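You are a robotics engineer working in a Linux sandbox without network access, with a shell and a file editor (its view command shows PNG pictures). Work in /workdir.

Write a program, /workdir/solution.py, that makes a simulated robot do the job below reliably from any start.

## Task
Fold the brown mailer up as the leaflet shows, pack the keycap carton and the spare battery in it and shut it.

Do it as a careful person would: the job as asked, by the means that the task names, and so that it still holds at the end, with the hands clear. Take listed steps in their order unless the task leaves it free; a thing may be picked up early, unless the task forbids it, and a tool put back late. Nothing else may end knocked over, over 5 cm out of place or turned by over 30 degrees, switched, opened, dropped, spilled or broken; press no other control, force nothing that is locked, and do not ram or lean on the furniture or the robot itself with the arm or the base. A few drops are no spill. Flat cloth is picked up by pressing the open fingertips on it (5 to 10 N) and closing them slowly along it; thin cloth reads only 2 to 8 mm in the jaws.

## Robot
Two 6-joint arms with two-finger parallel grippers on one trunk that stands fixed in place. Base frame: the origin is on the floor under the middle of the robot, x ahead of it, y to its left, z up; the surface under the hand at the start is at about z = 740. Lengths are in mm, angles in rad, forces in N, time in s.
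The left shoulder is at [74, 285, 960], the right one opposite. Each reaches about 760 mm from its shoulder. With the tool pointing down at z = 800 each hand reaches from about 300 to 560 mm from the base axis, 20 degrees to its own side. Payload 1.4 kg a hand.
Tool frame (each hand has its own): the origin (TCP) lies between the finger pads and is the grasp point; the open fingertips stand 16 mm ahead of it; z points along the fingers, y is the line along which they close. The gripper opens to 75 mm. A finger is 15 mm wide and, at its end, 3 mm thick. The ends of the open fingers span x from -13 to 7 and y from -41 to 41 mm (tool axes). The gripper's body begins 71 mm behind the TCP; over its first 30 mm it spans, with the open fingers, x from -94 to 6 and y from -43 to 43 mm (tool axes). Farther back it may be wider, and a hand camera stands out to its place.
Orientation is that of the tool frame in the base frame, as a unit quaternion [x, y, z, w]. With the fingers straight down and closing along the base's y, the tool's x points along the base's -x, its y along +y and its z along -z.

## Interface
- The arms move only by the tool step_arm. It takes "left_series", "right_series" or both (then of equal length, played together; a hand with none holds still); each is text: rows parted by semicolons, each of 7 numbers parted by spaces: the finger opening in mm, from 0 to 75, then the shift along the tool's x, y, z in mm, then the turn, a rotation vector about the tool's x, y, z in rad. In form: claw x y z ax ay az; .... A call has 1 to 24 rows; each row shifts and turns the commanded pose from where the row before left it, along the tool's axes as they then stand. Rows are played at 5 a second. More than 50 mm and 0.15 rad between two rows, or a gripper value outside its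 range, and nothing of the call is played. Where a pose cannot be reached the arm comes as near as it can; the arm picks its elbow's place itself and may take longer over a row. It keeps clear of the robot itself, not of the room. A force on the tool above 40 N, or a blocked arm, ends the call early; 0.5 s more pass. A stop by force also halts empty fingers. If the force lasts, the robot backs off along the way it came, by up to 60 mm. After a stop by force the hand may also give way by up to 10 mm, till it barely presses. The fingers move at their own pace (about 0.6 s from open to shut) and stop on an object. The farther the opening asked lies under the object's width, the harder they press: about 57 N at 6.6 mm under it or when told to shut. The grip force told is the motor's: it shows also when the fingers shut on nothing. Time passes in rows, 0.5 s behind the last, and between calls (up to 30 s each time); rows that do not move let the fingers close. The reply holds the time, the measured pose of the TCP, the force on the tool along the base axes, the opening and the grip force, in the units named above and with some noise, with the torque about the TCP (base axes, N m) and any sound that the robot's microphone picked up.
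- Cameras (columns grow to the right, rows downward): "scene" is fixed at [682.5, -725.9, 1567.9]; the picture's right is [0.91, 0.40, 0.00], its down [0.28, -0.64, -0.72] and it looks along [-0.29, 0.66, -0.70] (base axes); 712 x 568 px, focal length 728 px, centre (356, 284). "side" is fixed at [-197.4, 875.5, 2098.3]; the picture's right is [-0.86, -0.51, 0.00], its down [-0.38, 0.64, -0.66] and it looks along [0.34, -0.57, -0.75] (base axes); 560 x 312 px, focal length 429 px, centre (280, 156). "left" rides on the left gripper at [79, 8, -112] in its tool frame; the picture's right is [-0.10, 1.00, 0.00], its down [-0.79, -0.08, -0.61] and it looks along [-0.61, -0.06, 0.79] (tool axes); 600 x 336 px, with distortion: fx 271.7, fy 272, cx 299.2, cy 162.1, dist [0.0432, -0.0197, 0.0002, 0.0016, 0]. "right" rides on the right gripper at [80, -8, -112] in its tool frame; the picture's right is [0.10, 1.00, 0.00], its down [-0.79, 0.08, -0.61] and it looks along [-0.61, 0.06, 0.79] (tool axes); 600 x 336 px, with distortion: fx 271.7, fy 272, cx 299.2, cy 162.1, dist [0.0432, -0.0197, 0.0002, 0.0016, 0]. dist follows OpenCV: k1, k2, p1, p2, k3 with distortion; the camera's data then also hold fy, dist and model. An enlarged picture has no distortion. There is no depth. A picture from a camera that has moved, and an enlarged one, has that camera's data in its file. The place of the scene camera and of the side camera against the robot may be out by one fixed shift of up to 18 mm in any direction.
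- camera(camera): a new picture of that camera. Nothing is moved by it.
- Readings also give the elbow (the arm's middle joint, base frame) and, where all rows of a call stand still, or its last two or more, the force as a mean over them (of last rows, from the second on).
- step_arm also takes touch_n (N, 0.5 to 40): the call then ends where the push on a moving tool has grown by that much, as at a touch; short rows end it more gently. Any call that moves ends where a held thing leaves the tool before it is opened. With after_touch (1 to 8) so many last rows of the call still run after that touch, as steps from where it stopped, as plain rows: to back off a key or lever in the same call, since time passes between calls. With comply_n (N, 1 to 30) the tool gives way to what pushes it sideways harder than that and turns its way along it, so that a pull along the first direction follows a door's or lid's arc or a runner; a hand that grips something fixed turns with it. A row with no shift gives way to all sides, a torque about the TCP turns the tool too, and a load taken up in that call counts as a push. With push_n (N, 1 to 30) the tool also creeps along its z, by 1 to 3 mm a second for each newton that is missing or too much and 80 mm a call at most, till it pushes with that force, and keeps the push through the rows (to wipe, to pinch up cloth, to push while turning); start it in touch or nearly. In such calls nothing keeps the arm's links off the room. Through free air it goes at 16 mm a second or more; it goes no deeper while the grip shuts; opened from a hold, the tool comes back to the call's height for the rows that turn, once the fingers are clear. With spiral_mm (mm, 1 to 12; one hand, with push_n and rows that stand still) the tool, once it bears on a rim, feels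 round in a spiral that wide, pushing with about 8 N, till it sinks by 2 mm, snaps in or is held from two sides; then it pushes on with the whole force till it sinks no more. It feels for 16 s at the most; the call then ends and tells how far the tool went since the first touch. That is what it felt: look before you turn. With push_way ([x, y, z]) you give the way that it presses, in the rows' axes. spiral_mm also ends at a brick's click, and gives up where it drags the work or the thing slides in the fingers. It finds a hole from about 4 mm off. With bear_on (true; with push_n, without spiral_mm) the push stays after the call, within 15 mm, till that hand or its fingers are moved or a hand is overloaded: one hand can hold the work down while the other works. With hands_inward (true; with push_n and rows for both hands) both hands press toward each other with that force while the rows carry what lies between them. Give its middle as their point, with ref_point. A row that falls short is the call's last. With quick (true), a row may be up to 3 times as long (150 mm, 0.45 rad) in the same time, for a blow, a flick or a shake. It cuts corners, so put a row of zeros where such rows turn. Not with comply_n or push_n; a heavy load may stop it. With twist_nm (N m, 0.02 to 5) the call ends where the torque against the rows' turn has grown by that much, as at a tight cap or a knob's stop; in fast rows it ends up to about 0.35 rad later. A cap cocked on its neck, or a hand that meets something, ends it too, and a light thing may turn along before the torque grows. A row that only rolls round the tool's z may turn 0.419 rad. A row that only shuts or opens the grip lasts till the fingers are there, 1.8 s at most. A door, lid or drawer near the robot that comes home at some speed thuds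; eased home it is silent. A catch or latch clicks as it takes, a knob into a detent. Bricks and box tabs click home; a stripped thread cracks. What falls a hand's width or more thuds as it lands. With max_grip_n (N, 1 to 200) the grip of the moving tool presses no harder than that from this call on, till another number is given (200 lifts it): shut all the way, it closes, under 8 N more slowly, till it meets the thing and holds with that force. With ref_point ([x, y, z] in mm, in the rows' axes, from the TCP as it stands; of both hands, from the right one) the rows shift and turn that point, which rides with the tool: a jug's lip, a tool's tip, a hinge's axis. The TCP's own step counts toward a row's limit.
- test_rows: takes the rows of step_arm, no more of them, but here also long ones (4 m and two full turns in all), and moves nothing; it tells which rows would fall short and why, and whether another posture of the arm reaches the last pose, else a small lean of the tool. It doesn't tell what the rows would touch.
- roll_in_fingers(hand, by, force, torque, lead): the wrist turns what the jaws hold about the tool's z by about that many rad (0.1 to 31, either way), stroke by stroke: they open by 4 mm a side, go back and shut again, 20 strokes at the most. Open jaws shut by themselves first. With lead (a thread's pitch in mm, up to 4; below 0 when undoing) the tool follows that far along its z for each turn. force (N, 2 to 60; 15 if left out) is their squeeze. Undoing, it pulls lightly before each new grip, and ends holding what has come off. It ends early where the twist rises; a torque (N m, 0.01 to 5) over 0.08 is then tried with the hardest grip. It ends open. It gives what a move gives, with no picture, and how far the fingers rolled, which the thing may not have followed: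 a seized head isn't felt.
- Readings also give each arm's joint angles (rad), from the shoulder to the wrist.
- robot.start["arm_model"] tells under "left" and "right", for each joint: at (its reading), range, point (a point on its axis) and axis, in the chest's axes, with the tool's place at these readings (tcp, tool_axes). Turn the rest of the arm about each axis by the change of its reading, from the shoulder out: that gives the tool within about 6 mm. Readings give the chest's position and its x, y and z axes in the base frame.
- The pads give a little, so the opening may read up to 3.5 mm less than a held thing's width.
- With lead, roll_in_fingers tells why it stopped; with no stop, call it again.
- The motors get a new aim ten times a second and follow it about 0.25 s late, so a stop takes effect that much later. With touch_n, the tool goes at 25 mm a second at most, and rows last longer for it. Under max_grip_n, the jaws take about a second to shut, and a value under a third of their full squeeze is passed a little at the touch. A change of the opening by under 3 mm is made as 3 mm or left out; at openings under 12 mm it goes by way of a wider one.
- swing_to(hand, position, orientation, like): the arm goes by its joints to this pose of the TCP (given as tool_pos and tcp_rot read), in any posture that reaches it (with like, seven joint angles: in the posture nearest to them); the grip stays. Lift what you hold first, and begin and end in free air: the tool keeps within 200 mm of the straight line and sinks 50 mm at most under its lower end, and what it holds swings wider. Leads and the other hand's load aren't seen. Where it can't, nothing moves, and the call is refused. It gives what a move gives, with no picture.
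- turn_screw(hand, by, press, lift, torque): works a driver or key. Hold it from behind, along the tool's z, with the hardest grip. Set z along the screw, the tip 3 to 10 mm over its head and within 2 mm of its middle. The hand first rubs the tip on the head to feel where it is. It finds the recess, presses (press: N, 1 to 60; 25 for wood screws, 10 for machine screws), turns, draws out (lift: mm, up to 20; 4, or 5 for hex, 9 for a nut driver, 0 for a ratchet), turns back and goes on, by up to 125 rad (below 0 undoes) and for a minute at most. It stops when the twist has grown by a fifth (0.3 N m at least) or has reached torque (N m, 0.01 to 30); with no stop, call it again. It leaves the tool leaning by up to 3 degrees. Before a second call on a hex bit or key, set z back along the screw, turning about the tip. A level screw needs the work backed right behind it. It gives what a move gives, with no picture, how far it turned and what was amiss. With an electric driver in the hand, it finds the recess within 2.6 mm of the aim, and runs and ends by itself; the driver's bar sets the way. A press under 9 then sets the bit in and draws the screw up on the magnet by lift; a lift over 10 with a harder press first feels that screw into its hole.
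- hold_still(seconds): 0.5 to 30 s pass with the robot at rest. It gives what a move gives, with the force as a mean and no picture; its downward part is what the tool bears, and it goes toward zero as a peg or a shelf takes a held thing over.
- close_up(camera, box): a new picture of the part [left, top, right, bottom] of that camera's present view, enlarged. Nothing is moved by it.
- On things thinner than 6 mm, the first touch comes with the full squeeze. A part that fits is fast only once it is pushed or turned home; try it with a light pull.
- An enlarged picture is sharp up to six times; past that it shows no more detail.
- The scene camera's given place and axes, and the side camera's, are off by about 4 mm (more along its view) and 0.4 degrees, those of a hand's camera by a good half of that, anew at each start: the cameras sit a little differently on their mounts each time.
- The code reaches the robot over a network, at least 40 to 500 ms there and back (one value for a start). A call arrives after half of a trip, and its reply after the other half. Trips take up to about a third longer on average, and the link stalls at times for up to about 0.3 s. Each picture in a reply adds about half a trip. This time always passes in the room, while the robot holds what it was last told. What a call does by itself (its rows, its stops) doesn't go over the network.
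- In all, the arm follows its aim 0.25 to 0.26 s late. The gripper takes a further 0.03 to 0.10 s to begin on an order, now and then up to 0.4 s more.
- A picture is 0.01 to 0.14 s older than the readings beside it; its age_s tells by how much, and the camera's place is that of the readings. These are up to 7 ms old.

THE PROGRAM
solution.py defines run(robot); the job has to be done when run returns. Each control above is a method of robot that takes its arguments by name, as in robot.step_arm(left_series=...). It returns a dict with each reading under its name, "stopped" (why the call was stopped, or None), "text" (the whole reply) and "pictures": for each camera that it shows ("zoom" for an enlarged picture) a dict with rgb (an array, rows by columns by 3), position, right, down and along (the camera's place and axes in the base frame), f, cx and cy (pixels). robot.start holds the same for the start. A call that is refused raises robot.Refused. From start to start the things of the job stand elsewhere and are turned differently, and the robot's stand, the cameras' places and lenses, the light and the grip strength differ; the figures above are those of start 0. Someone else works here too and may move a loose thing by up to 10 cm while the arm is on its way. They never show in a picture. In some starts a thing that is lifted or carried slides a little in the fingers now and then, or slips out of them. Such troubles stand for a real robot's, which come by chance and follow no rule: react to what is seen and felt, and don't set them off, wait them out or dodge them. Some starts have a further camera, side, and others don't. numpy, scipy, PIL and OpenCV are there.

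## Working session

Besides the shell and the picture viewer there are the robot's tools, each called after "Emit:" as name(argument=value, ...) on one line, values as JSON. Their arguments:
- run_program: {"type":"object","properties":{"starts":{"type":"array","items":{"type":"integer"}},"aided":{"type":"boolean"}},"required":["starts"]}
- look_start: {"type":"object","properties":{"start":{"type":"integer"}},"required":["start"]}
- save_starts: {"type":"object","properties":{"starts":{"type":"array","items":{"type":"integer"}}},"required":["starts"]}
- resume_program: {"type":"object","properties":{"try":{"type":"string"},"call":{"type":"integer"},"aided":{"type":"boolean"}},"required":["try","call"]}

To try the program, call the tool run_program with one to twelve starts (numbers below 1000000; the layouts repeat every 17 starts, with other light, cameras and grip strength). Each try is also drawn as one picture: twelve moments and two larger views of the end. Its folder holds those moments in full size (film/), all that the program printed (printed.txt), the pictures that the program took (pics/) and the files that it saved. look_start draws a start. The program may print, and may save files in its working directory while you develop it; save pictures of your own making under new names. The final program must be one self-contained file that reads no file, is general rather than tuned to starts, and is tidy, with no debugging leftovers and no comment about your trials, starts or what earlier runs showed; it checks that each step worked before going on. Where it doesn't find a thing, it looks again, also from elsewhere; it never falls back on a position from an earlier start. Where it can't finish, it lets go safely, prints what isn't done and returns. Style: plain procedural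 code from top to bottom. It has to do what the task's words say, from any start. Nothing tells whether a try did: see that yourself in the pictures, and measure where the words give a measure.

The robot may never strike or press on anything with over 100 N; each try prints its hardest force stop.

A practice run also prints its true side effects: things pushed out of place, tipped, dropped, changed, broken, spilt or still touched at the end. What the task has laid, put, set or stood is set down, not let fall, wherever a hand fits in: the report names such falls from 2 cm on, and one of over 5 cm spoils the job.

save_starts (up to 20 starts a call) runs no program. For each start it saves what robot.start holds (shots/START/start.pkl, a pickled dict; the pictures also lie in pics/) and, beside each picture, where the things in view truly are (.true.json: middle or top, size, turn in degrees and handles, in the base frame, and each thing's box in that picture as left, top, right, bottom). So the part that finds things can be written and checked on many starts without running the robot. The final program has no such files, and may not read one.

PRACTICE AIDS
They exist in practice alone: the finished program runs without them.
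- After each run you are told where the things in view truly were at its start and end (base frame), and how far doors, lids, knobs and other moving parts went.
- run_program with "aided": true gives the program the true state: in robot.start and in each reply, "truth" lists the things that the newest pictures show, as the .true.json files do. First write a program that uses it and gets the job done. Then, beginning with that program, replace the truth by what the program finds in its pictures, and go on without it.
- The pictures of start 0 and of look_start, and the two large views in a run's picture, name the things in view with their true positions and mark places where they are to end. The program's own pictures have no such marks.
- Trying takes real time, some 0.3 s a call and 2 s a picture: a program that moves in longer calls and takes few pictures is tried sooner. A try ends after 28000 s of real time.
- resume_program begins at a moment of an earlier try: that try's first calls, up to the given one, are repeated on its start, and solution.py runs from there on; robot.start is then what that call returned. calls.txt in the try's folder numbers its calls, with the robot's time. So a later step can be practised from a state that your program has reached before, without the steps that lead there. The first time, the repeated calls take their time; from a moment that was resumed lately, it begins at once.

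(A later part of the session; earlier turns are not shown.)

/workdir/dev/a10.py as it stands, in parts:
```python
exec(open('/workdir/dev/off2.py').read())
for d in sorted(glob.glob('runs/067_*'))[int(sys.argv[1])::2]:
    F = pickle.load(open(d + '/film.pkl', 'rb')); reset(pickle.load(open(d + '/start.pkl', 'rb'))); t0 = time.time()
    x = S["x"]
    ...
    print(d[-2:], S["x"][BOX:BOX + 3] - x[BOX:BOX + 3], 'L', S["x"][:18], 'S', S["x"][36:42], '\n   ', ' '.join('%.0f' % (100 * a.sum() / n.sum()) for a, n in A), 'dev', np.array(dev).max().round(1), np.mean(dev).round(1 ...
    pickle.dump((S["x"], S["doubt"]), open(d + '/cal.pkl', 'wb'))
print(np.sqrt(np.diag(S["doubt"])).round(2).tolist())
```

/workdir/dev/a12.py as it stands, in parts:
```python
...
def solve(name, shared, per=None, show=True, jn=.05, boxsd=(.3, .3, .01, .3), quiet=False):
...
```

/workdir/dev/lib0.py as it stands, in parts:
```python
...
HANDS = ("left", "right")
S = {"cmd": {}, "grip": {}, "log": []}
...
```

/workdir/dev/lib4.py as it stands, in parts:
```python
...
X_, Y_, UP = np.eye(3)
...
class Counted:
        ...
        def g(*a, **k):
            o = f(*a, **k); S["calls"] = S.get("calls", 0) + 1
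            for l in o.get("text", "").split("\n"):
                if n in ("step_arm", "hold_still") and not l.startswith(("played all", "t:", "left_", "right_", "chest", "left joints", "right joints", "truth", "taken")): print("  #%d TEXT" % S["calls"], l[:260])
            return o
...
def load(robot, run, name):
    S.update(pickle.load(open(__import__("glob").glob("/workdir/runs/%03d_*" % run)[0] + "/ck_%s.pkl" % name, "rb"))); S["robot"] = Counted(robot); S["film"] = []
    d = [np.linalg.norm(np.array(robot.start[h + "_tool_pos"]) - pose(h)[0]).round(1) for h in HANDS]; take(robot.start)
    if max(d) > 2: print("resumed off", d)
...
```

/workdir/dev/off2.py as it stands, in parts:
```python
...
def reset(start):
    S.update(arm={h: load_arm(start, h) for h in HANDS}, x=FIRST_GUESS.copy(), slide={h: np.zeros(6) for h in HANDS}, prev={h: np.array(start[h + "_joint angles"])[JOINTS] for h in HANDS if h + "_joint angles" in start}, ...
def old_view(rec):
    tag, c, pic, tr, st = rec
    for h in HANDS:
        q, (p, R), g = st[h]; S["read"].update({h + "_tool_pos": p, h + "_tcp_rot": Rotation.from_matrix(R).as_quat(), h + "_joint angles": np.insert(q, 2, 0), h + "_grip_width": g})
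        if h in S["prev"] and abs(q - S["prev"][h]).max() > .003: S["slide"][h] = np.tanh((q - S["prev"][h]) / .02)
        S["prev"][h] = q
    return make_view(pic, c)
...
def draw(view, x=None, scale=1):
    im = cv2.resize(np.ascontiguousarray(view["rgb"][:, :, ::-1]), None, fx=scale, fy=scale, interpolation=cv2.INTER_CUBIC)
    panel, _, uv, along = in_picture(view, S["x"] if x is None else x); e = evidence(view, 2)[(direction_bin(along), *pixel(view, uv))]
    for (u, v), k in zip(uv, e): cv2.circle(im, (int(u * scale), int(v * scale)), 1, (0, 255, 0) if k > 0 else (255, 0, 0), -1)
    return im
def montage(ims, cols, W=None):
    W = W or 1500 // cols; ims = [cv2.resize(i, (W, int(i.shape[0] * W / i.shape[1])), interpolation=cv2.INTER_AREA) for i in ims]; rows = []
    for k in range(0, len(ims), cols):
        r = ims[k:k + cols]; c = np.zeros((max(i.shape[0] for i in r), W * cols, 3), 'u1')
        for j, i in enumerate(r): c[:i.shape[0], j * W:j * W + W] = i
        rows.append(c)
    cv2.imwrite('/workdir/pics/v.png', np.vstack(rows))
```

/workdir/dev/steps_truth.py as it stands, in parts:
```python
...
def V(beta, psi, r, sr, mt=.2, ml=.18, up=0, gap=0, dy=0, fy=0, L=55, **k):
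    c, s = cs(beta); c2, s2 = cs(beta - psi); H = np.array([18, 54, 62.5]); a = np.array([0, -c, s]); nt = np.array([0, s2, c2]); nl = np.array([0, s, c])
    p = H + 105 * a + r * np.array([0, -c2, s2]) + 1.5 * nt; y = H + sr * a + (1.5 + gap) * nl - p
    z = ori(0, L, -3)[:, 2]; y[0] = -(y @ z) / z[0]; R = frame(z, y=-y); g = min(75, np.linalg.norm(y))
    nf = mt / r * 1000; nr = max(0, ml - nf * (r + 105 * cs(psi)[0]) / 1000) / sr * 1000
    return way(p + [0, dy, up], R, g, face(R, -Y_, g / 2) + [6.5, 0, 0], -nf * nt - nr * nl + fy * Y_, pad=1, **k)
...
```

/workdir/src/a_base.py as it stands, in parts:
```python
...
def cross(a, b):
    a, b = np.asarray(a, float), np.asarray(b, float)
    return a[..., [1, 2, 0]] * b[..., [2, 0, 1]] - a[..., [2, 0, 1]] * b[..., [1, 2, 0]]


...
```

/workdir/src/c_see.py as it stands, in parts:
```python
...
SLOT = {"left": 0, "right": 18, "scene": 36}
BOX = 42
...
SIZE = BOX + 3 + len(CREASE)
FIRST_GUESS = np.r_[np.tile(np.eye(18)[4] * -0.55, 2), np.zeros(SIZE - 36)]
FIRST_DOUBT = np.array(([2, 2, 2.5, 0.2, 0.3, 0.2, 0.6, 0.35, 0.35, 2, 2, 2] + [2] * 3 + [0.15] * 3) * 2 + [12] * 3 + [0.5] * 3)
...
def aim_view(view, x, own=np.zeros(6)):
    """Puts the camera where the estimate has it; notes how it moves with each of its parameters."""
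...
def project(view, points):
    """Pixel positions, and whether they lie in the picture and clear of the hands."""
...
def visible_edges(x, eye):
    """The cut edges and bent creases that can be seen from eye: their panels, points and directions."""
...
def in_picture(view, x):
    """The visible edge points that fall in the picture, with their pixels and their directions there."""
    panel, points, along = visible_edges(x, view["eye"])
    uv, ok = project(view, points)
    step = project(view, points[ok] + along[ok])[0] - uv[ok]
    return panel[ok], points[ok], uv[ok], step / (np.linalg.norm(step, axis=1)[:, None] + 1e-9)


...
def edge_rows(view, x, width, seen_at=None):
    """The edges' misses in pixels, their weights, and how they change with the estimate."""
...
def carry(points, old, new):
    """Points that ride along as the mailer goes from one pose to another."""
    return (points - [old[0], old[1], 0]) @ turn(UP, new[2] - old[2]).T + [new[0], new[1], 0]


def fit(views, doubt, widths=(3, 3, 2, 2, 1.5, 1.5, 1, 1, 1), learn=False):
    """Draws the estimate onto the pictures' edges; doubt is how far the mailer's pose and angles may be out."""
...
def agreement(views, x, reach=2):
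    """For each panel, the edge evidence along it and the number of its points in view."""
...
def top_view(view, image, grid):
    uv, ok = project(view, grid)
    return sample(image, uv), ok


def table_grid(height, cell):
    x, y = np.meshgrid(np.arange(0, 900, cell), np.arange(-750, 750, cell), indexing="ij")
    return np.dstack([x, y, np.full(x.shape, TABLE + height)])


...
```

```bash
cd /workdir; sed -i 's/np.eye(18)\[4\] \* -0.55/np.eye(18)[4] * -0.75/' src/c_see.py; cat > dev/a15.py <<'E'
exec(open('/workdir/dev/off2.py').read())
np.set_printoptions(precision=2)
acc = {}
for d in sorted(glob.glob('runs/067_*')):
    F = pickle.load(open(d + '/film.pkl', 'rb')); reset(pickle.load(open(d + '/start.pkl', 'rb')))
    S["x"], D = pickle.load(open(d + '/cal.pkl', 'rb')); V = [old_view(f) for f in F]; V = [v for v in V if np.divide(*np.sum(agreement([v], S["x"]), 1)) > .2]
    X = S["x"].copy(); S["x"][:BOX] = X[:BOX]; S["doubt"] = D
    fit(V, np.r_[5, 5, 1, np.full(16, .01)], (1.5, 1, 1))
    n = SIZE + 6 * len(V) + 4; H = np.diag(1 / np.r_[FIRST_DOUBT, 50, 50, 10, np.full(16, .01), np.repeat([v["doubt"] for v in V], 6), 2, 2, 2, 2] ** 2); g = np.zeros(n); g[:BOX] = (FIRST_GUESS - X)[:BOX] / FIRST_DOUBT ** 2
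    for i, v in enumerate(V):
        aim_view(v, X); rows, miss, w = edge_rows(v, X, 1.2); panel, P, uv, along = in_picture(v, X); across = along[:, ::-1] * [1, -1]
        _, P0, D0 = visible_edges(X, v["eye"]); D0 = D0[project(v, P0)[1]]; out = cross(D0, UP)
        px = ((project(v, P + .1 * out)[0] - uv) * across).sum(1) * 10; facing = ((v["eye"] - P) * out).sum(1) > 0
        c = np.r_[X[BOX:BOX + 2], 743]; sc = ((project(v, P + .001 * (P - c) * [1, 1, 0])[0] - uv) * across).sum(1) * 10
        J = np.zeros((len(rows), n)); J[:, :SIZE] = rows; k = SLOT[v["camera"]] + 6 * (v["camera"] in HANDS); J[:, SIZE + 6 * i:SIZE + 6 * i + 6] = rows[:, k:k + 6]
        J[:, -4] = np.sign(px) * facing; J[:, -3] = np.sign(px) * ~facing; J[:, -2] = sc; J[:, -1] = px
        H += J.T @ (J * w[:, None]); g += J.T @ (w * miss)
    x = np.linalg.solve(H, g); print(d[-2:], 'facing px, far px, scale %, mm', x[-4:], np.sqrt(np.diag(np.linalg.inv(H)))[-4:], 'scene z', X[38].round(1), x[38].round(1), 'box', x[BOX:BOX + 2])
    if d.endswith('t0'): montage([draw(V[7], X, 3)[:600, 300:1500], draw(V[2], X, 4)[950:1800, 850:2050]], 1, 1200)
E
python3 dev/a15.py
```

```text
t0 facing px, far px, scale %, mm [ 0.04 -0.09  0.28  0.15] [0.12 0.12 0.27 0.14] scene z -8.3 2.3 box [ 0.74 -0.19]
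t1 facing px, far px, scale %, mm [ 0.07 -0.07  0.41  0.05] [0.12 0.13 0.3  0.14] scene z -19.1 2.2 box [ 0.92 -0.53]
10 facing px, far px, scale %, mm [ 0.15 -0.16  0.09  0.11] [0.12 0.12 0.29 0.14] scene z -11.2 -0.8 box [0.55 0.45]
12 facing px, far px, scale %, mm [ 0.06 -0.03 -0.03  0.11] [0.12 0.12 0.27 0.14] scene z -6.7 0.1 box [ 0.22 -0.23]
13 facing px, far px, scale %, mm [-0.03 -0.09  0.03  0.19] [0.12 0.12 0.27 0.15] scene z -5.1 0.8 box [0.67 0.17]
14 facing px, far px, scale %, mm [ 0.07 -0.11  0.13  0.15] [0.11 0.11 0.27 0.13] scene z -13.7 1.6 box [ 0.62 -0.28]
15 facing px, far px, scale %, mm [ 0.06 -0.1   0.12  0.15] [0.13 0.12 0.27 0.13] scene z -3.9 0.7 box [ 0.17 -0.06]
t2 facing px, far px, scale %, mm [ 0.09 -0.15  0.26  0.15] [0.12 0.12 0.27 0.14] scene z -16.0 2.0 box [0.95 0.2 ]
t4 facing px, far px, scale %, mm [ 0.08 -0.12  0.04  0.12] [0.11 0.11 0.27 0.14] scene z -11.0 -0.1 box [ 0.46 -0.07]
t5 facing px, far px, scale %, mm [ 0.06 -0.06  0.43  0.13] [0.12 0.11 0.27 0.14] scene z -6.2 3.5 box [1.32 0.22]
t7 facing px, far px, scale %, mm [ 0.06 -0.04 -0.07  0.08] [0.11 0.11 0.27 0.13] scene z -6.6 -0.0 box [0.21 0.02]
t9 facing px, far px, scale %, mm [-0.03 -0.07  0.21  0.2 ] [0.11 0.11 0.26 0.13] scene z -12.9 1.8 box [0.59 0.02]
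```

View /workdir/pics/v.png

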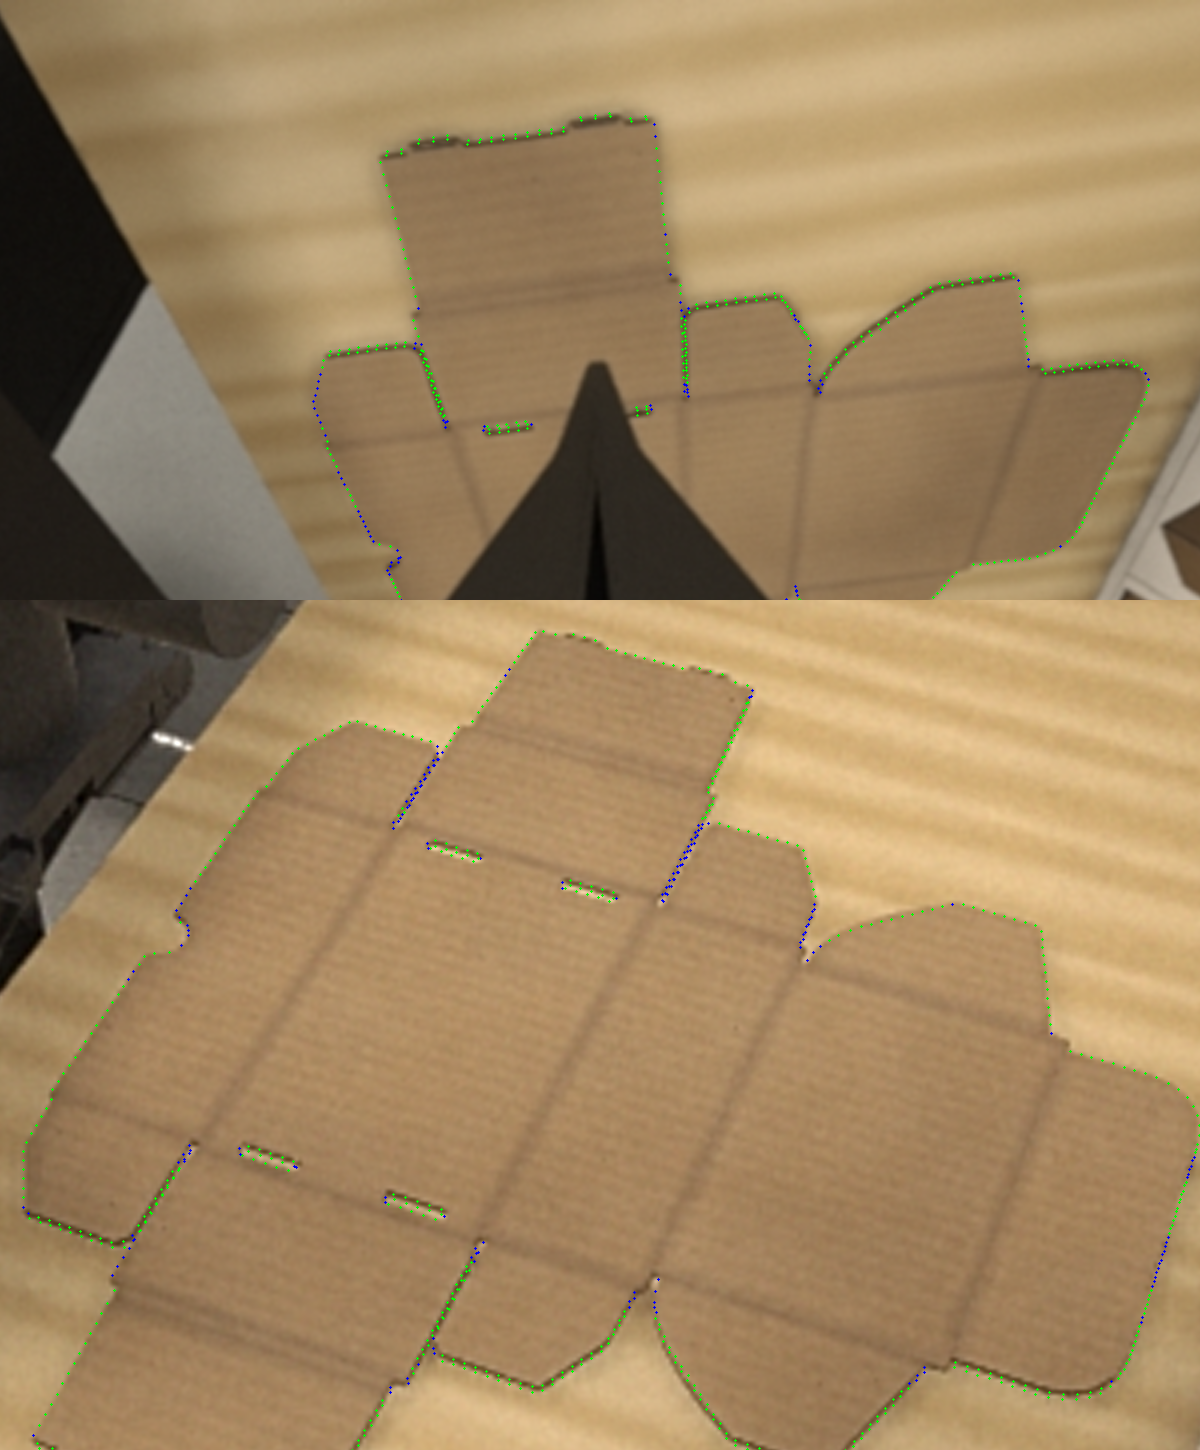

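```bash
cd /workdir; cat > dev/a16.py <<'E'
exec(open('/workdir/dev/off2.py').read())
ims = []
for d in sorted(glob.glob('runs/067_*')):
    F = pickle.load(open(d + '/film.pkl', 'rb')); reset(pickle.load(open(d + '/start.pkl', 'rb')))
    S["x"], D = pickle.load(open(d + '/cal.pkl', 'rb')); V = [old_view(f) for f in F][:10]; G = table_grid(0, 4)
    C = []
    for v in V:
        c, ok = top_view(v, v["rgb"].astype('f4'), G); c[~ok] = np.nan; C.append(c)
    im = np.nan_to_num(np.nanmedian(C, 0)).astype('u1')[::-1, ::-1, ::-1].copy()
    for pose, col in (((338, -60, -95), (255, 0, 0)), ((378, 0, -90), (0, 255, 0))):
        P = carry(np.c_[RIM[RIM[:, 5] == 0, 1:3], np.zeros((RIM[:, 5] == 0).sum())], (0, 0, 0), pose)
        for p in P[::2]: im[int(224 - p[0] / 4), int(374 - (p[1] + 750) / 4)] = col
    cv2.putText(im, d[-2:], (5, 20), 0, .6, (0, 255, 255), 2); ims.append(im)
montage(ims, 3, 500)
E
python3 dev/a16.py 2>/dev/null
```

```text
(no output)
```

View /workdir/pics/v.png

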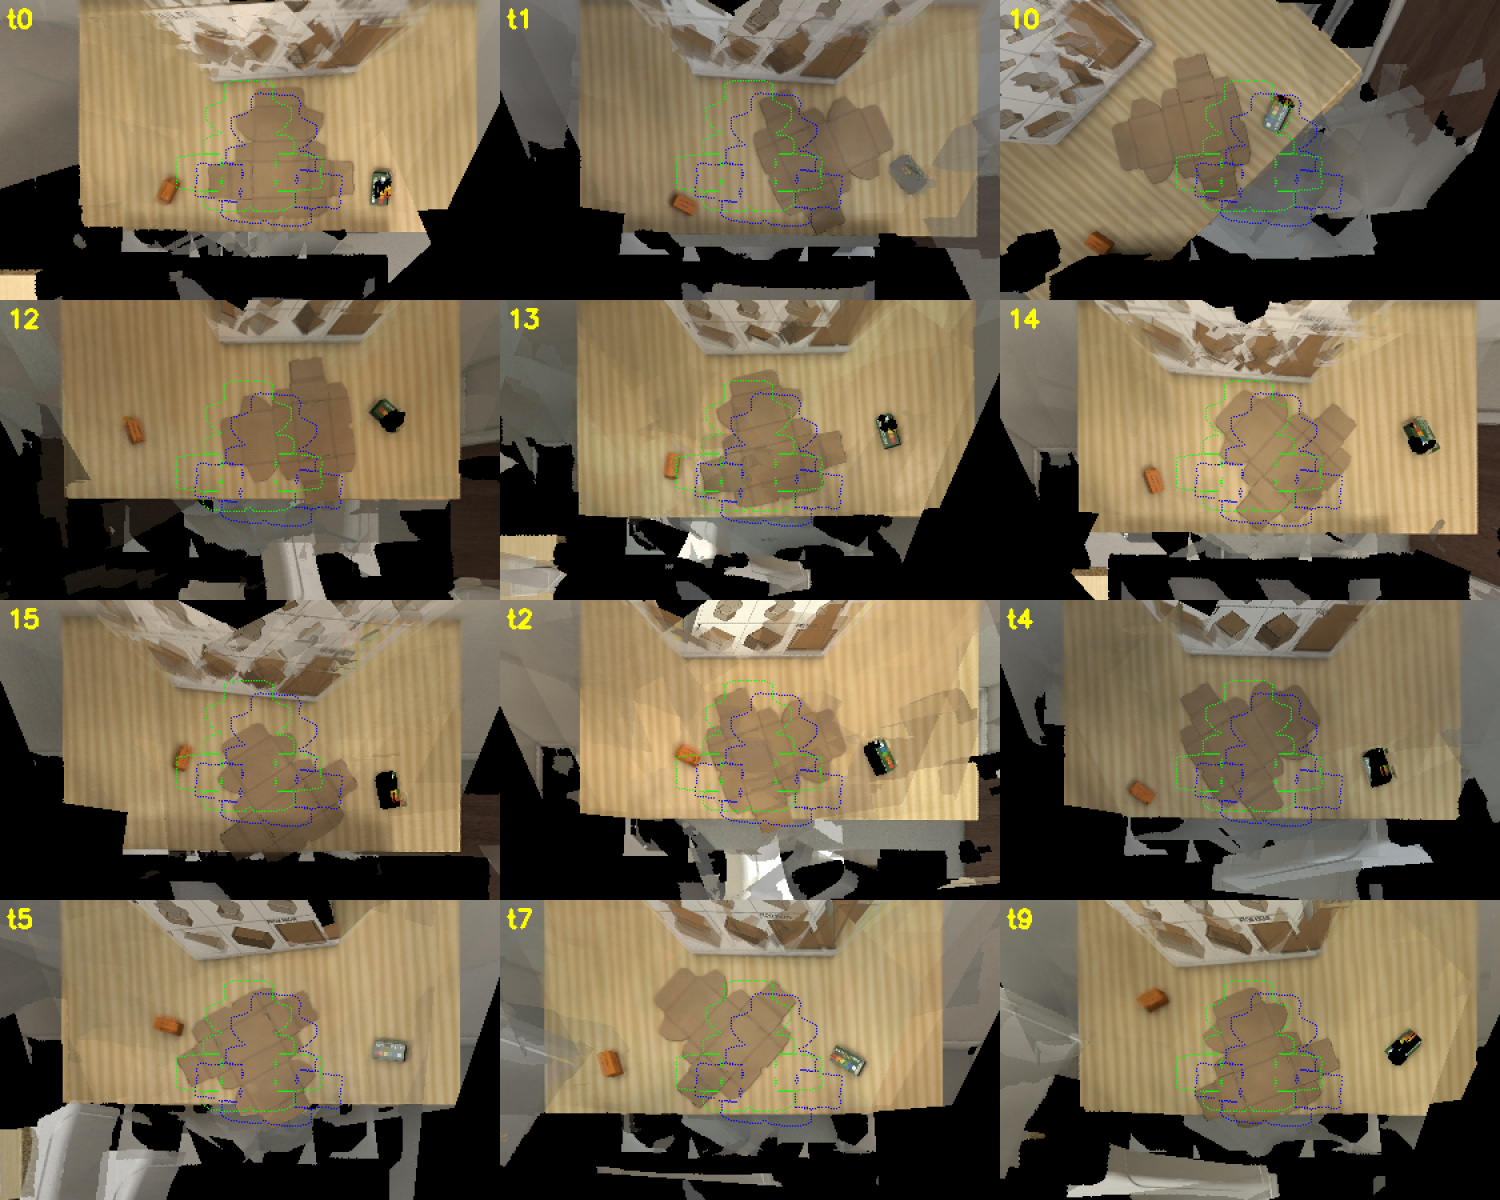

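```bash
cd /workdir && ls -la . src dev | head -150 && cat src/a_base.py
```

```text
.:
total 76
drwxr-xr-x  9 agent agent  4096 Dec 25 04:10 .
drwxr-xr-x 22 root  root   4096 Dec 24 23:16 ..
drwxr-xr-x  3 agent agent  4096 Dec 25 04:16 dev
drwxr-xr-x  2 agent agent  4096 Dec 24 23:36 pics
drwxr-xr-x 79 agent agent  4096 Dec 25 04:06 runs
drwxr-xr-x 19 agent agent  4096 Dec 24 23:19 shots
-rw-r--r--  1 agent agent 38785 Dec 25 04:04 solution.py
drwxr-xr-x  2 agent agent  4096 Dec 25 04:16 src
drwxr-xr-x  3 agent agent  4096 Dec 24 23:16 start0
drwxr-xr-x  2 agent agent  4096 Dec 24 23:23 tools

dev:
total 6356
drwxr-xr-x 3 agent agent    4096 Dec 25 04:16 .
drwxr-xr-x 9 agent agent    4096 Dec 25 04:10 ..
-rw-r--r-- 1 agent agent     517 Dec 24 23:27 a1.py
-rw-r--r-- 1 agent agent    1058 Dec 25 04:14 a10.py
-rw-r--r-- 1 agent agent    1281 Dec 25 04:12 a11.py
-rw-r--r-- 1 agent agent    3539 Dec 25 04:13 a12.py
-rw-r--r-- 1 agent agent    1523 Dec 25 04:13 a13.py
-rw-r--r-- 1 agent agent    2519 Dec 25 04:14 a14.py
-rw-r--r-- 1 agent agent    1865 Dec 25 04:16 a15.py
-rw-r--r-- 1 agent agent     867 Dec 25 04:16 a16.py
-rw-r--r-- 1 agent agent     871 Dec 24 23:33 a2.py
-rw-r--r-- 1 agent agent    2553 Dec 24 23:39 a3.py
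-rw-r--r-- 1 agent agent    2753 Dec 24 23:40 a4.py
-rw-r--r-- 1 agent agent    1588 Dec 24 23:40 a5.py
-rw-r--r-- 1 agent agent    1415 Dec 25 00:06 a6.py
-rw-r--r-- 1 agent agent    1544 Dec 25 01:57 a7.py
-rw-r--r-- 1 agent agent    1896 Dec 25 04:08 a8.py
-rw-r--r-- 1 agent agent     758 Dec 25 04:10 a9.py
-rw-r--r-- 1 agent agent     163 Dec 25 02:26 b.sh
-rw-r--r-- 1 agent agent    2126 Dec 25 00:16 box.py
-rw-r--r-- 1 agent agent   17480 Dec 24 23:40 cal0.pkl
-rw-r--r-- 1 agent agent 1223045 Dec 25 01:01 ck_back.pkl
-rw-r--r-- 1 agent agent 1222741 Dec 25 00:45 ck_back1.pkl
-rw-r--r-- 1 agent agent 1222825 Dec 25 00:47 ck_back2.pkl
-rw-r--r-- 1 agent agent 1223061 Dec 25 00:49 ck_back3.pkl
-rw-r--r-- 1 agent agent 1223004 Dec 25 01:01 ck_front.pkl
-rw-r--r-- 1 agent agent    4310 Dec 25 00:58 clear.py
-rw-r--r-- 1 agent agent    2909 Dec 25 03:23 dry.py
-rw-r--r-- 1 agent agent    1427 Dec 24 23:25 e1.py
-rw-r--r-- 1 agent agent    1347 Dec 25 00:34 e10.py
-rw-r--r-- 1 agent agent    1365 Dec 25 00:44 e11.py
-rw-r--r-- 1 agent agent    1202 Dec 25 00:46 e12.py
-rw-r--r-- 1 agent agent    1860 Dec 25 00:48 e13.py
-rw-r--r-- 1 agent agent     713 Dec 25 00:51 e14.py
-rw-r--r-- 1 agent agent     141 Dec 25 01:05 e15.py
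-rw-r--r-- 1 agent agent     676 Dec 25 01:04 e16.py
-rw-r--r-- 1 agent agent    1400 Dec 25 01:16 e17.py
-rw-r--r-- 1 agent agent     148 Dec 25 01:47 e18.py
-rw-r--r-- 1 agent agent    1542 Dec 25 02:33 e19.py
-rw-r--r-- 1 agent agent    2760 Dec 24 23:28 e2.py
-rw-r--r-- 1 agent agent    4816 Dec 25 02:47 e20.py
-rw-r--r-- 1 agent agent    4471 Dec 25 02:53 e21.py
-rw-r--r-- 1 agent agent    5319 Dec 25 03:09 e22.py
-rw-r--r-- 1 agent agent     285 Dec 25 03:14 e23.py
-rw-r--r-- 1 agent agent     504 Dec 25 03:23 e24.py
-rw-r--r-- 1 agent agent     100 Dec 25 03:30 e25.py
-rw-r--r-- 1 agent agent     389 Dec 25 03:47 e26.py
-rw-r--r-- 1 agent agent     288 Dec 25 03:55 e27.py
-rw-r--r-- 1 agent agent     977 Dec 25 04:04 e28.py
-rw-r--r-- 1 agent agent    1112 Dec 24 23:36 e3.py
-rw-r--r-- 1 agent agent    1204 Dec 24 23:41 e4.py
-rw-r--r-- 1 agent agent    1631 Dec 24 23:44 e5.py
-rw-r--r-- 1 agent agent    2079 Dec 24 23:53 e6.py
-rw-r--r-- 1 agent agent    1659 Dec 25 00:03 e7.py
-rw-r--r-- 1 agent agent    2433 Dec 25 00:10 e8.py
-rw-r--r-- 1 agent agent    1966 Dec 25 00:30 e9.py
-rw-r--r-- 1 agent agent    4962 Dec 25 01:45 lib0.py
-rw-r--r-- 1 agent agent    4838 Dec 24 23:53 lib1.py
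-rw-r--r-- 1 agent agent    6000 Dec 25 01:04 lib2.py
-rw-r--r-- 1 agent agent    1535 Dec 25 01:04 lib3.py
-rw-r--r-- 1 agent agent    8793 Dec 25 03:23 lib4.py
-rw-r--r-- 1 agent agent     111 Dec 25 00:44 off.py
-rw-r--r-- 1 agent agent    2484 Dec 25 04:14 off2.py
-rw-r--r-- 1 agent agent     187 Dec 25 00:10 p.sh
-rw-r--r-- 1 agent agent    2460 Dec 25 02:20 plan.py
-rw-r--r-- 1 agent agent     825 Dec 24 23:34 show.py
-rw-r--r-- 1 agent agent    1980 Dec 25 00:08 st0.py
-rw-r--r-- 1 agent agent   19947 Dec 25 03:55 steps.py
-rw-r--r-- 1 agent agent    5393 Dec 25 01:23 steps_old.py
-rw-r--r-- 1 agent agent   19947 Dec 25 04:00 steps_truth.py
-rw-r--r-- 1 agent agent     217 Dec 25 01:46 t1.py
-rw-r--r-- 1 agent agent     198 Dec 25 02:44 t2.py
-rw-r--r-- 1 agent agent     884 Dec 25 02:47 t3.py
drwxrwxrwx 3 agent agent    4096 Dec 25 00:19 var
-rw-r--r-- 1 agent agent    1472 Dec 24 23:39 vis0.py
-rw-r--r-- 1 agent agent    5503 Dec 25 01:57 vis1.py

src:
total 40
drwxr-xr-x 2 agent agent  4096 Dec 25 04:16 .
drwxr-xr-x 9 agent agent  4096 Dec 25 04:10 ..
-rw-r--r-- 1 agent agent 11758 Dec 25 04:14 a_base.py
-rw-r--r-- 1 agent agent  3859 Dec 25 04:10 b_model.py
-rw-r--r-- 1 agent agent 13599 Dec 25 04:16 c_see.py
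"""Fold the brown mailer, pack the keycap carton and the spare battery in it and shut it.

Lengths are in mm, forces in N and angles in degrees, except joint angles (rad). The mailer's frame has its origin
under the middle of its floor, X along the floor's long side and Y toward the lid. Work is described for the right
end of the mailer and mirrored for the left end: the "work" hand is the one at that end, the other one is "hold".
"""
import cv2
import numpy as np
from scipy.spatial.transform import Rotation

HANDS = ("left", "right")
TABLE = 740.0
EX, EY, UP = np.eye(3)
ZERO = np.zeros(3)
TIP = np.array([0.0, 0.0, 16.0])
JOINTS = [0, 1, 3, 4, 5, 6]
STIFFNESS = np.array([80.0, 80.0, 80.0, 10.0, 10.0, 10.0])
FRICTION_LAG = np.radians([0.3, 0.67, 0.6, 0.4, 0.43, 0.36])
GEAR_PLAY = np.radians([0.15, 0.1, 0.1, 0.4, 0.2, 0.07])
GEAR_FLEX = np.radians([0.05, 0.05, 0.12, 0.3, 0.4, 0.3])
AS_DRAWN = np.zeros(6)

S = {}


class Trouble(Exception):
    """A step did not go as planned."""


# ---------------------------------------------------------------- geometry

def unit(v):
    return np.asarray(v, float) / np.linalg.norm(v)


def cos_sin(angle):
    return np.cos(np.radians(angle)), np.sin(np.radians(angle))


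def heading(angle):
    return np.array([*cos_sin(angle), 0.0])


def wrap(angle, period=360):
    return (angle + period / 2) % period - period / 2


def cross(a, b):
    a, b = np.asarray(a, float), np.asarray(b, float)
    return a[..., [1, 2, 0]] * b[..., [2, 0, 1]] - a[..., [2, 0, 1]] * b[..., [1, 2, 0]]


def rot(vector):
    return cv2.Rodrigues(np.asarray(vector, float))[0]


def turn(axis, angle):
    return rot(unit(axis) * np.radians(angle))


def rotvec(R):
    return Rotation.from_matrix(R).as_rotvec()


def frame(z, x):
    z = unit(z)
    x = unit(x - z * np.dot(x, z))
    return np.column_stack([x, cross(z, x), z])


def tilt(R, toward, angle):
    return turn(cross(UP, toward), angle) @ R


def ori(roll, lean_x=0, lean_y=0):
    """The tool pointing down with its camera toward the heading roll, then its wrist leant toward +X and +Y."""
    R = frame(-UP, heading(roll))
    lean = np.tan(np.radians([lean_x, lean_y, 0]))
    return tilt(R, lean, np.degrees(np.arctan(np.linalg.norm(lean)))) if lean.any() else R


def fingertip(R, toward, off):
    """In tool axes, the point beside the tip's middle on the side that faces toward."""
    return TIP + [0, np.sign(R[:, 1] @ toward) * off, 0]


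# ---------------------------------------------------------------- arms

def load_arm(start, h):
    model, chest = start["arm_model"][h], np.array(start["chest position"])
    u, _, v = np.linalg.svd(np.array(model["tool_axes"]).T)
    limits = np.array(model["range"])[JOINTS]
    limits[2, 0] += 0.15
    return dict(at=np.array(model["at"])[JOINTS], limits=limits, points=np.array(model["point"])[JOINTS] + chest,
                axes=[unit(model["axis"][j]) for j in JOINTS], p=np.array(model["tcp"]) + chest, R=u @ v)


def chain(h, q, foot=None):
    """The tool's pose, and a point on and the direction of each joint's axis; foot shifts and turns the whole arm."""
    arm, foot = S["arm"][h], S["x"][SLOT[h]:SLOT[h] + 6] if foot is None else foot
    R, points, axes = rot(np.radians(foot[3:])), [], []
    t = foot[:3] + arm["points"][0] - R @ arm["points"][0]
    for point, axis, angle in zip(arm["points"], arm["axes"], q - arm["at"]):
        points.append(R @ point + t)
        axes.append(R @ axis)
        Q = rot(axis * angle)
        R, t = R @ Q, t + R @ (point - Q @ point)
    return R @ arm["p"] + t, R @ arm["R"], np.array(points), np.array(axes)


def fk(h, q, foot=None):
    return chain(h, q, foot)[:2]


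def ik(h, p, R, q, rounds=40, foot=None):
    limits = S["arm"][h]["limits"]
    for _ in range(rounds):
        now_p, now_R, points, axes = chain(h, q, foot)
        miss = np.r_[p - now_p, 200 * rotvec(R @ now_R.T)]
        if np.linalg.norm(miss) < 0.02:
            break
        J = np.vstack([cross(axes, now_p - points).T, 200 * axes.T])
        step = np.linalg.solve(J.T @ J + 20 * np.eye(6), J.T @ miss)
        q = np.clip(q + step * min(1, 0.5 / max(np.abs(step).max(), 1e-9)), limits[:, 0], limits[:, 1])
    return q, np.linalg.norm(miss)


def levers(h, q, at):
    """Joint torque (N m) for each newton at the tool point at."""
    p, R, points, axes = chain(h, q)
    return cross(axes, (p + R @ at - points) / 1000)


def call(control, **arguments):
    reply = getattr(S["robot"], control)(**arguments)
    S["read"].update(reply)
    S["clicks"] += str(reply.get("heard") or "").count("click")
    return reply


def read_pose(h):
    return np.array(S["read"][h + "_tool_pos"]), Rotation.from_quat(S["read"][h + "_tcp_rot"]).as_matrix()


def read_joints(h):
    return ik(h, *read_pose(h), np.array(S["read"][h + "_joint angles"])[JOINTS], foot=AS_DRAWN)[0]


def offsets(h):
    return np.radians(S["x"][SLOT[h] + 6:SLOT[h] + 12])


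def sag(h, q):
    """How far the links give way behind their motors, under their weight and the hand's push."""
    _, R, points, axes = chain(h, q)
    middles = [(points[1] + points[2]) / 2, (points[2] + points[3]) / 2, points[3], points[4], points[5] + 30 * R[:, 2]]
    torque = -levers(h, q, TIP) @ S["push"][h]
    for last, (middle, newtons) in enumerate(zip(middles, (12, 10, 4, 4, 7)), 2):
        torque[:last] -= (cross(axes, middle - points) @ UP)[:last] * newtons / 1000
    return GEAR_FLEX * torque + GEAR_PLAY * np.tanh(torque / 0.06 - S["slide"][h] * [3, 0, 0, 0, 0, 3])


def true_joints(h):
    q = read_joints(h)
    return q + offsets(h) + sag(h, q)


def gap(role):
    return S["read"][hand(role) + "_grip_width"]


def resync(h):
    S["slide"][h], S["push"][h] = np.zeros(6), ZERO
    S["q"][h] = S["aim"][h] = true_joints(h)
    S["sent"][h], S["command"][h] = read_joints(h), read_pose(h)


def hand(role):
    return role if role in HANDS else HANDS[(S["side"] > 0) == (role == "work")]


def work_axes():
    return S["frame"][1] * [S["side"], 1, 1]


def use_frame(pose):
    S["frame"] = np.array([pose[0], pose[1], TABLE]), turn(UP, pose[2])


def spot(p, R, grip=None, at=TIP, push=ZERO, **pace):
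    """A waypoint in the base frame: the tool point at is at p and pushes on what it touches with the force push."""
    return dict(p=np.array(p, float), R=R, grip=grip, at=np.array(at, float), push=np.array(push, float), **pace)


def way(p, R, grip=None, at=TIP, push=ZERO, **pace):
    """The same in the mailer's frame, mirrored while the left end is worked on."""
    B, mirror = work_axes(), np.array([1, S["side"], 1])
    return spot(S["frame"][0] + B @ p, B @ R * mirror, grip, at * mirror, B @ push, **pace)


def where(role, at=TIP):
    h = hand(role)
    p, R = fk(h, true_joints(h))
    return work_axes().T @ (p + R @ at - S["frame"][0])


def pushing(role):
    """The force that the fingertips put on what they touch, from how far the soft joints give way."""
    h = hand(role)
    q = read_joints(h)
    give = (S["sent"][h] - FRICTION_LAG * S["slide"][h] - q) / FRICTION_LAG
    J = levers(h, q, TIP) / (STIFFNESS * FRICTION_LAG)[:, None]
    return work_axes().T @ np.linalg.lstsq(J, give, rcond=None)[0]


def straight(h, ways, mm):
    """Joint angles, push and grip for each row of straight lines through the waypoints."""
    track, q, push, grip = [], S["q"][h], S["push"][h], S["grip"][h]
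    for w in ways:
        new_grip = grip if w["grip"] is None else w["grip"]
        at = w["at"] + EY * np.sign(w["at"][1]) * (grip - new_grip) / 2 * w.get("on_pad", False)
        p, R = fk(h, q)
        p, swing = p + R @ at, rotvec(w["R"] @ R.T)
        rows = w.get("rows") or int(np.ceil(max(
            np.linalg.norm(w["p"] - p) / w.get("mm", mm) - 0.05, np.linalg.norm(swing) / 0.11,
            np.linalg.norm(w["push"] - push) / 4, abs(new_grip - grip) / 25, 1)))
        for t in np.arange(1, rows + 1) / rows:
            row_R, row_at = rot(swing * t) @ R, at + (w["at"] - at) * t
            q, miss = ik(h, p + (w["p"] - p) * t - row_R @ row_at, row_R, q)
            if miss > 6:
                raise Trouble("the %s arm cannot reach" % h)
            row_push = push + (w["push"] - push) * t
            track.append((q, levers(h, q, row_at) @ row_push / STIFFNESS, grip + (new_grip - grip) * t, row_push))
        push, grip = w["push"], new_grip
    return track


def send(poses, **options):
    """Plays rows of (position, axes, grip); tells why they stopped, if they did."""
    for first in range(0, len(next(iter(poses.values()))), 24):
        series = {}
        for h, rows in poses.items():
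            text = []
            for p, R, grip in rows[first:first + 24]:
                old_p, old_R = S["command"][h]
                text.append("%.1f %.3f %.3f %.3f %.5f %.5f %.5f" % (grip, *old_R.T @ (p - old_p), *rotvec(old_R.T @ R)))
                S["command"][h], S["grip"][h] = (p, R), grip
            series[h + "_series"] = ";".join(text)
        reply = call("step_arm", **series, **options)
        if reply["stopped"] or "out of reach" in reply["text"]:
            return reply["stopped"] or "out of reach"
    return None


def play(tracks, **options):
    """Commands the joints beyond their goals by what friction and the wanted push will take away."""
    poses = {h: [] for h in tracks}
    for k in range(max(map(len, tracks.values()))):
        legs = {}
        for h, track in tracks.items():
            q, give, grip, push = track[min(k, len(track) - 1)]
            limits = S["arm"][h]["limits"]
            S["slide"][h] = np.clip(S["slide"][h] + (q + give - S["aim"][h]) / 0.002, -1, 1)
            S["q"][h], S["aim"][h], S["push"][h] = q, q + give, push
            motors = q + give + FRICTION_LAG * S["slide"][h] - offsets(h) - sag(h, q)
            S["sent"][h] = np.clip(motors, limits[:, 0] + 0.01, limits[:, 1] - 0.01)
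            (p0, R0), (p1, R1) = (poses[h][-1] if poses[h] else S["command"][h])[:2], fk(h, S["sent"][h], AS_DRAWN)
            legs[h] = p0, R0, p1 - p0, rotvec(R1 @ R0.T), grip
        parts = int(np.ceil(max(max(np.linalg.norm(leg[2]) / 48, np.linalg.norm(leg[3]) / 0.145, 1) for leg in legs.values())))
        for h, (p0, R0, shift, swing, grip) in legs.items():
            poses[h] += [(p0 + shift * t, rot(swing * t) @ R0, grip) for t in np.arange(1, parts + 1) / parts]
    stop = send(poses, **options)
    if stop:
        for h in HANDS:
            resync(h)
        raise Trouble(stop)


def move(mm=30, options={}, **ways):
    """Straight lines through the waypoints given for each hand."""
    play({hand(role): straight(hand(role), path, mm) for role, path in ways.items()}, **options)


def posture(h, w):
    """Joint angles for a waypoint, with the elbow up, and by how much they miss it."""
    arm = S["arm"][h]
    out = w["p"] - arm["points"][0]
    guess = np.array([np.arctan2(out[1], out[0]) * arm["axes"][0][2], 0.8, 1.5, 0.7, 1.57, 0])
    return ik(h, w["p"] - w["R"] @ w["at"], w["R"], guess, 100)


def swing(**goals):
    """To one waypoint for each hand, turning the joints evenly."""
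    tracks = {}
    for role, w in goals.items():
        h = hand(role)
        q, miss = posture(h, w)
        if miss > 6:
            raise Trouble("the %s arm cannot reach" % h)
        along = np.linspace(S["q"][h], q, 9)
        poses = [fk(h, a) for a in along]
        length = max(max(np.linalg.norm(a[0] - b[0]) / 40, np.linalg.norm(rotvec(a[1].T @ b[1])) / 0.125) for a, b in zip(poses, poses[1:]))
        grip = S["grip"][h] if w["grip"] is None else w["grip"]
        tracks[h] = [(a, np.zeros(6), grip, ZERO) for a in np.linspace(S["q"][h], q, int(8 * length) + 2)[1:]]
    play(tracks)


def wait(seconds):
    call("hold_still", seconds=seconds)
```

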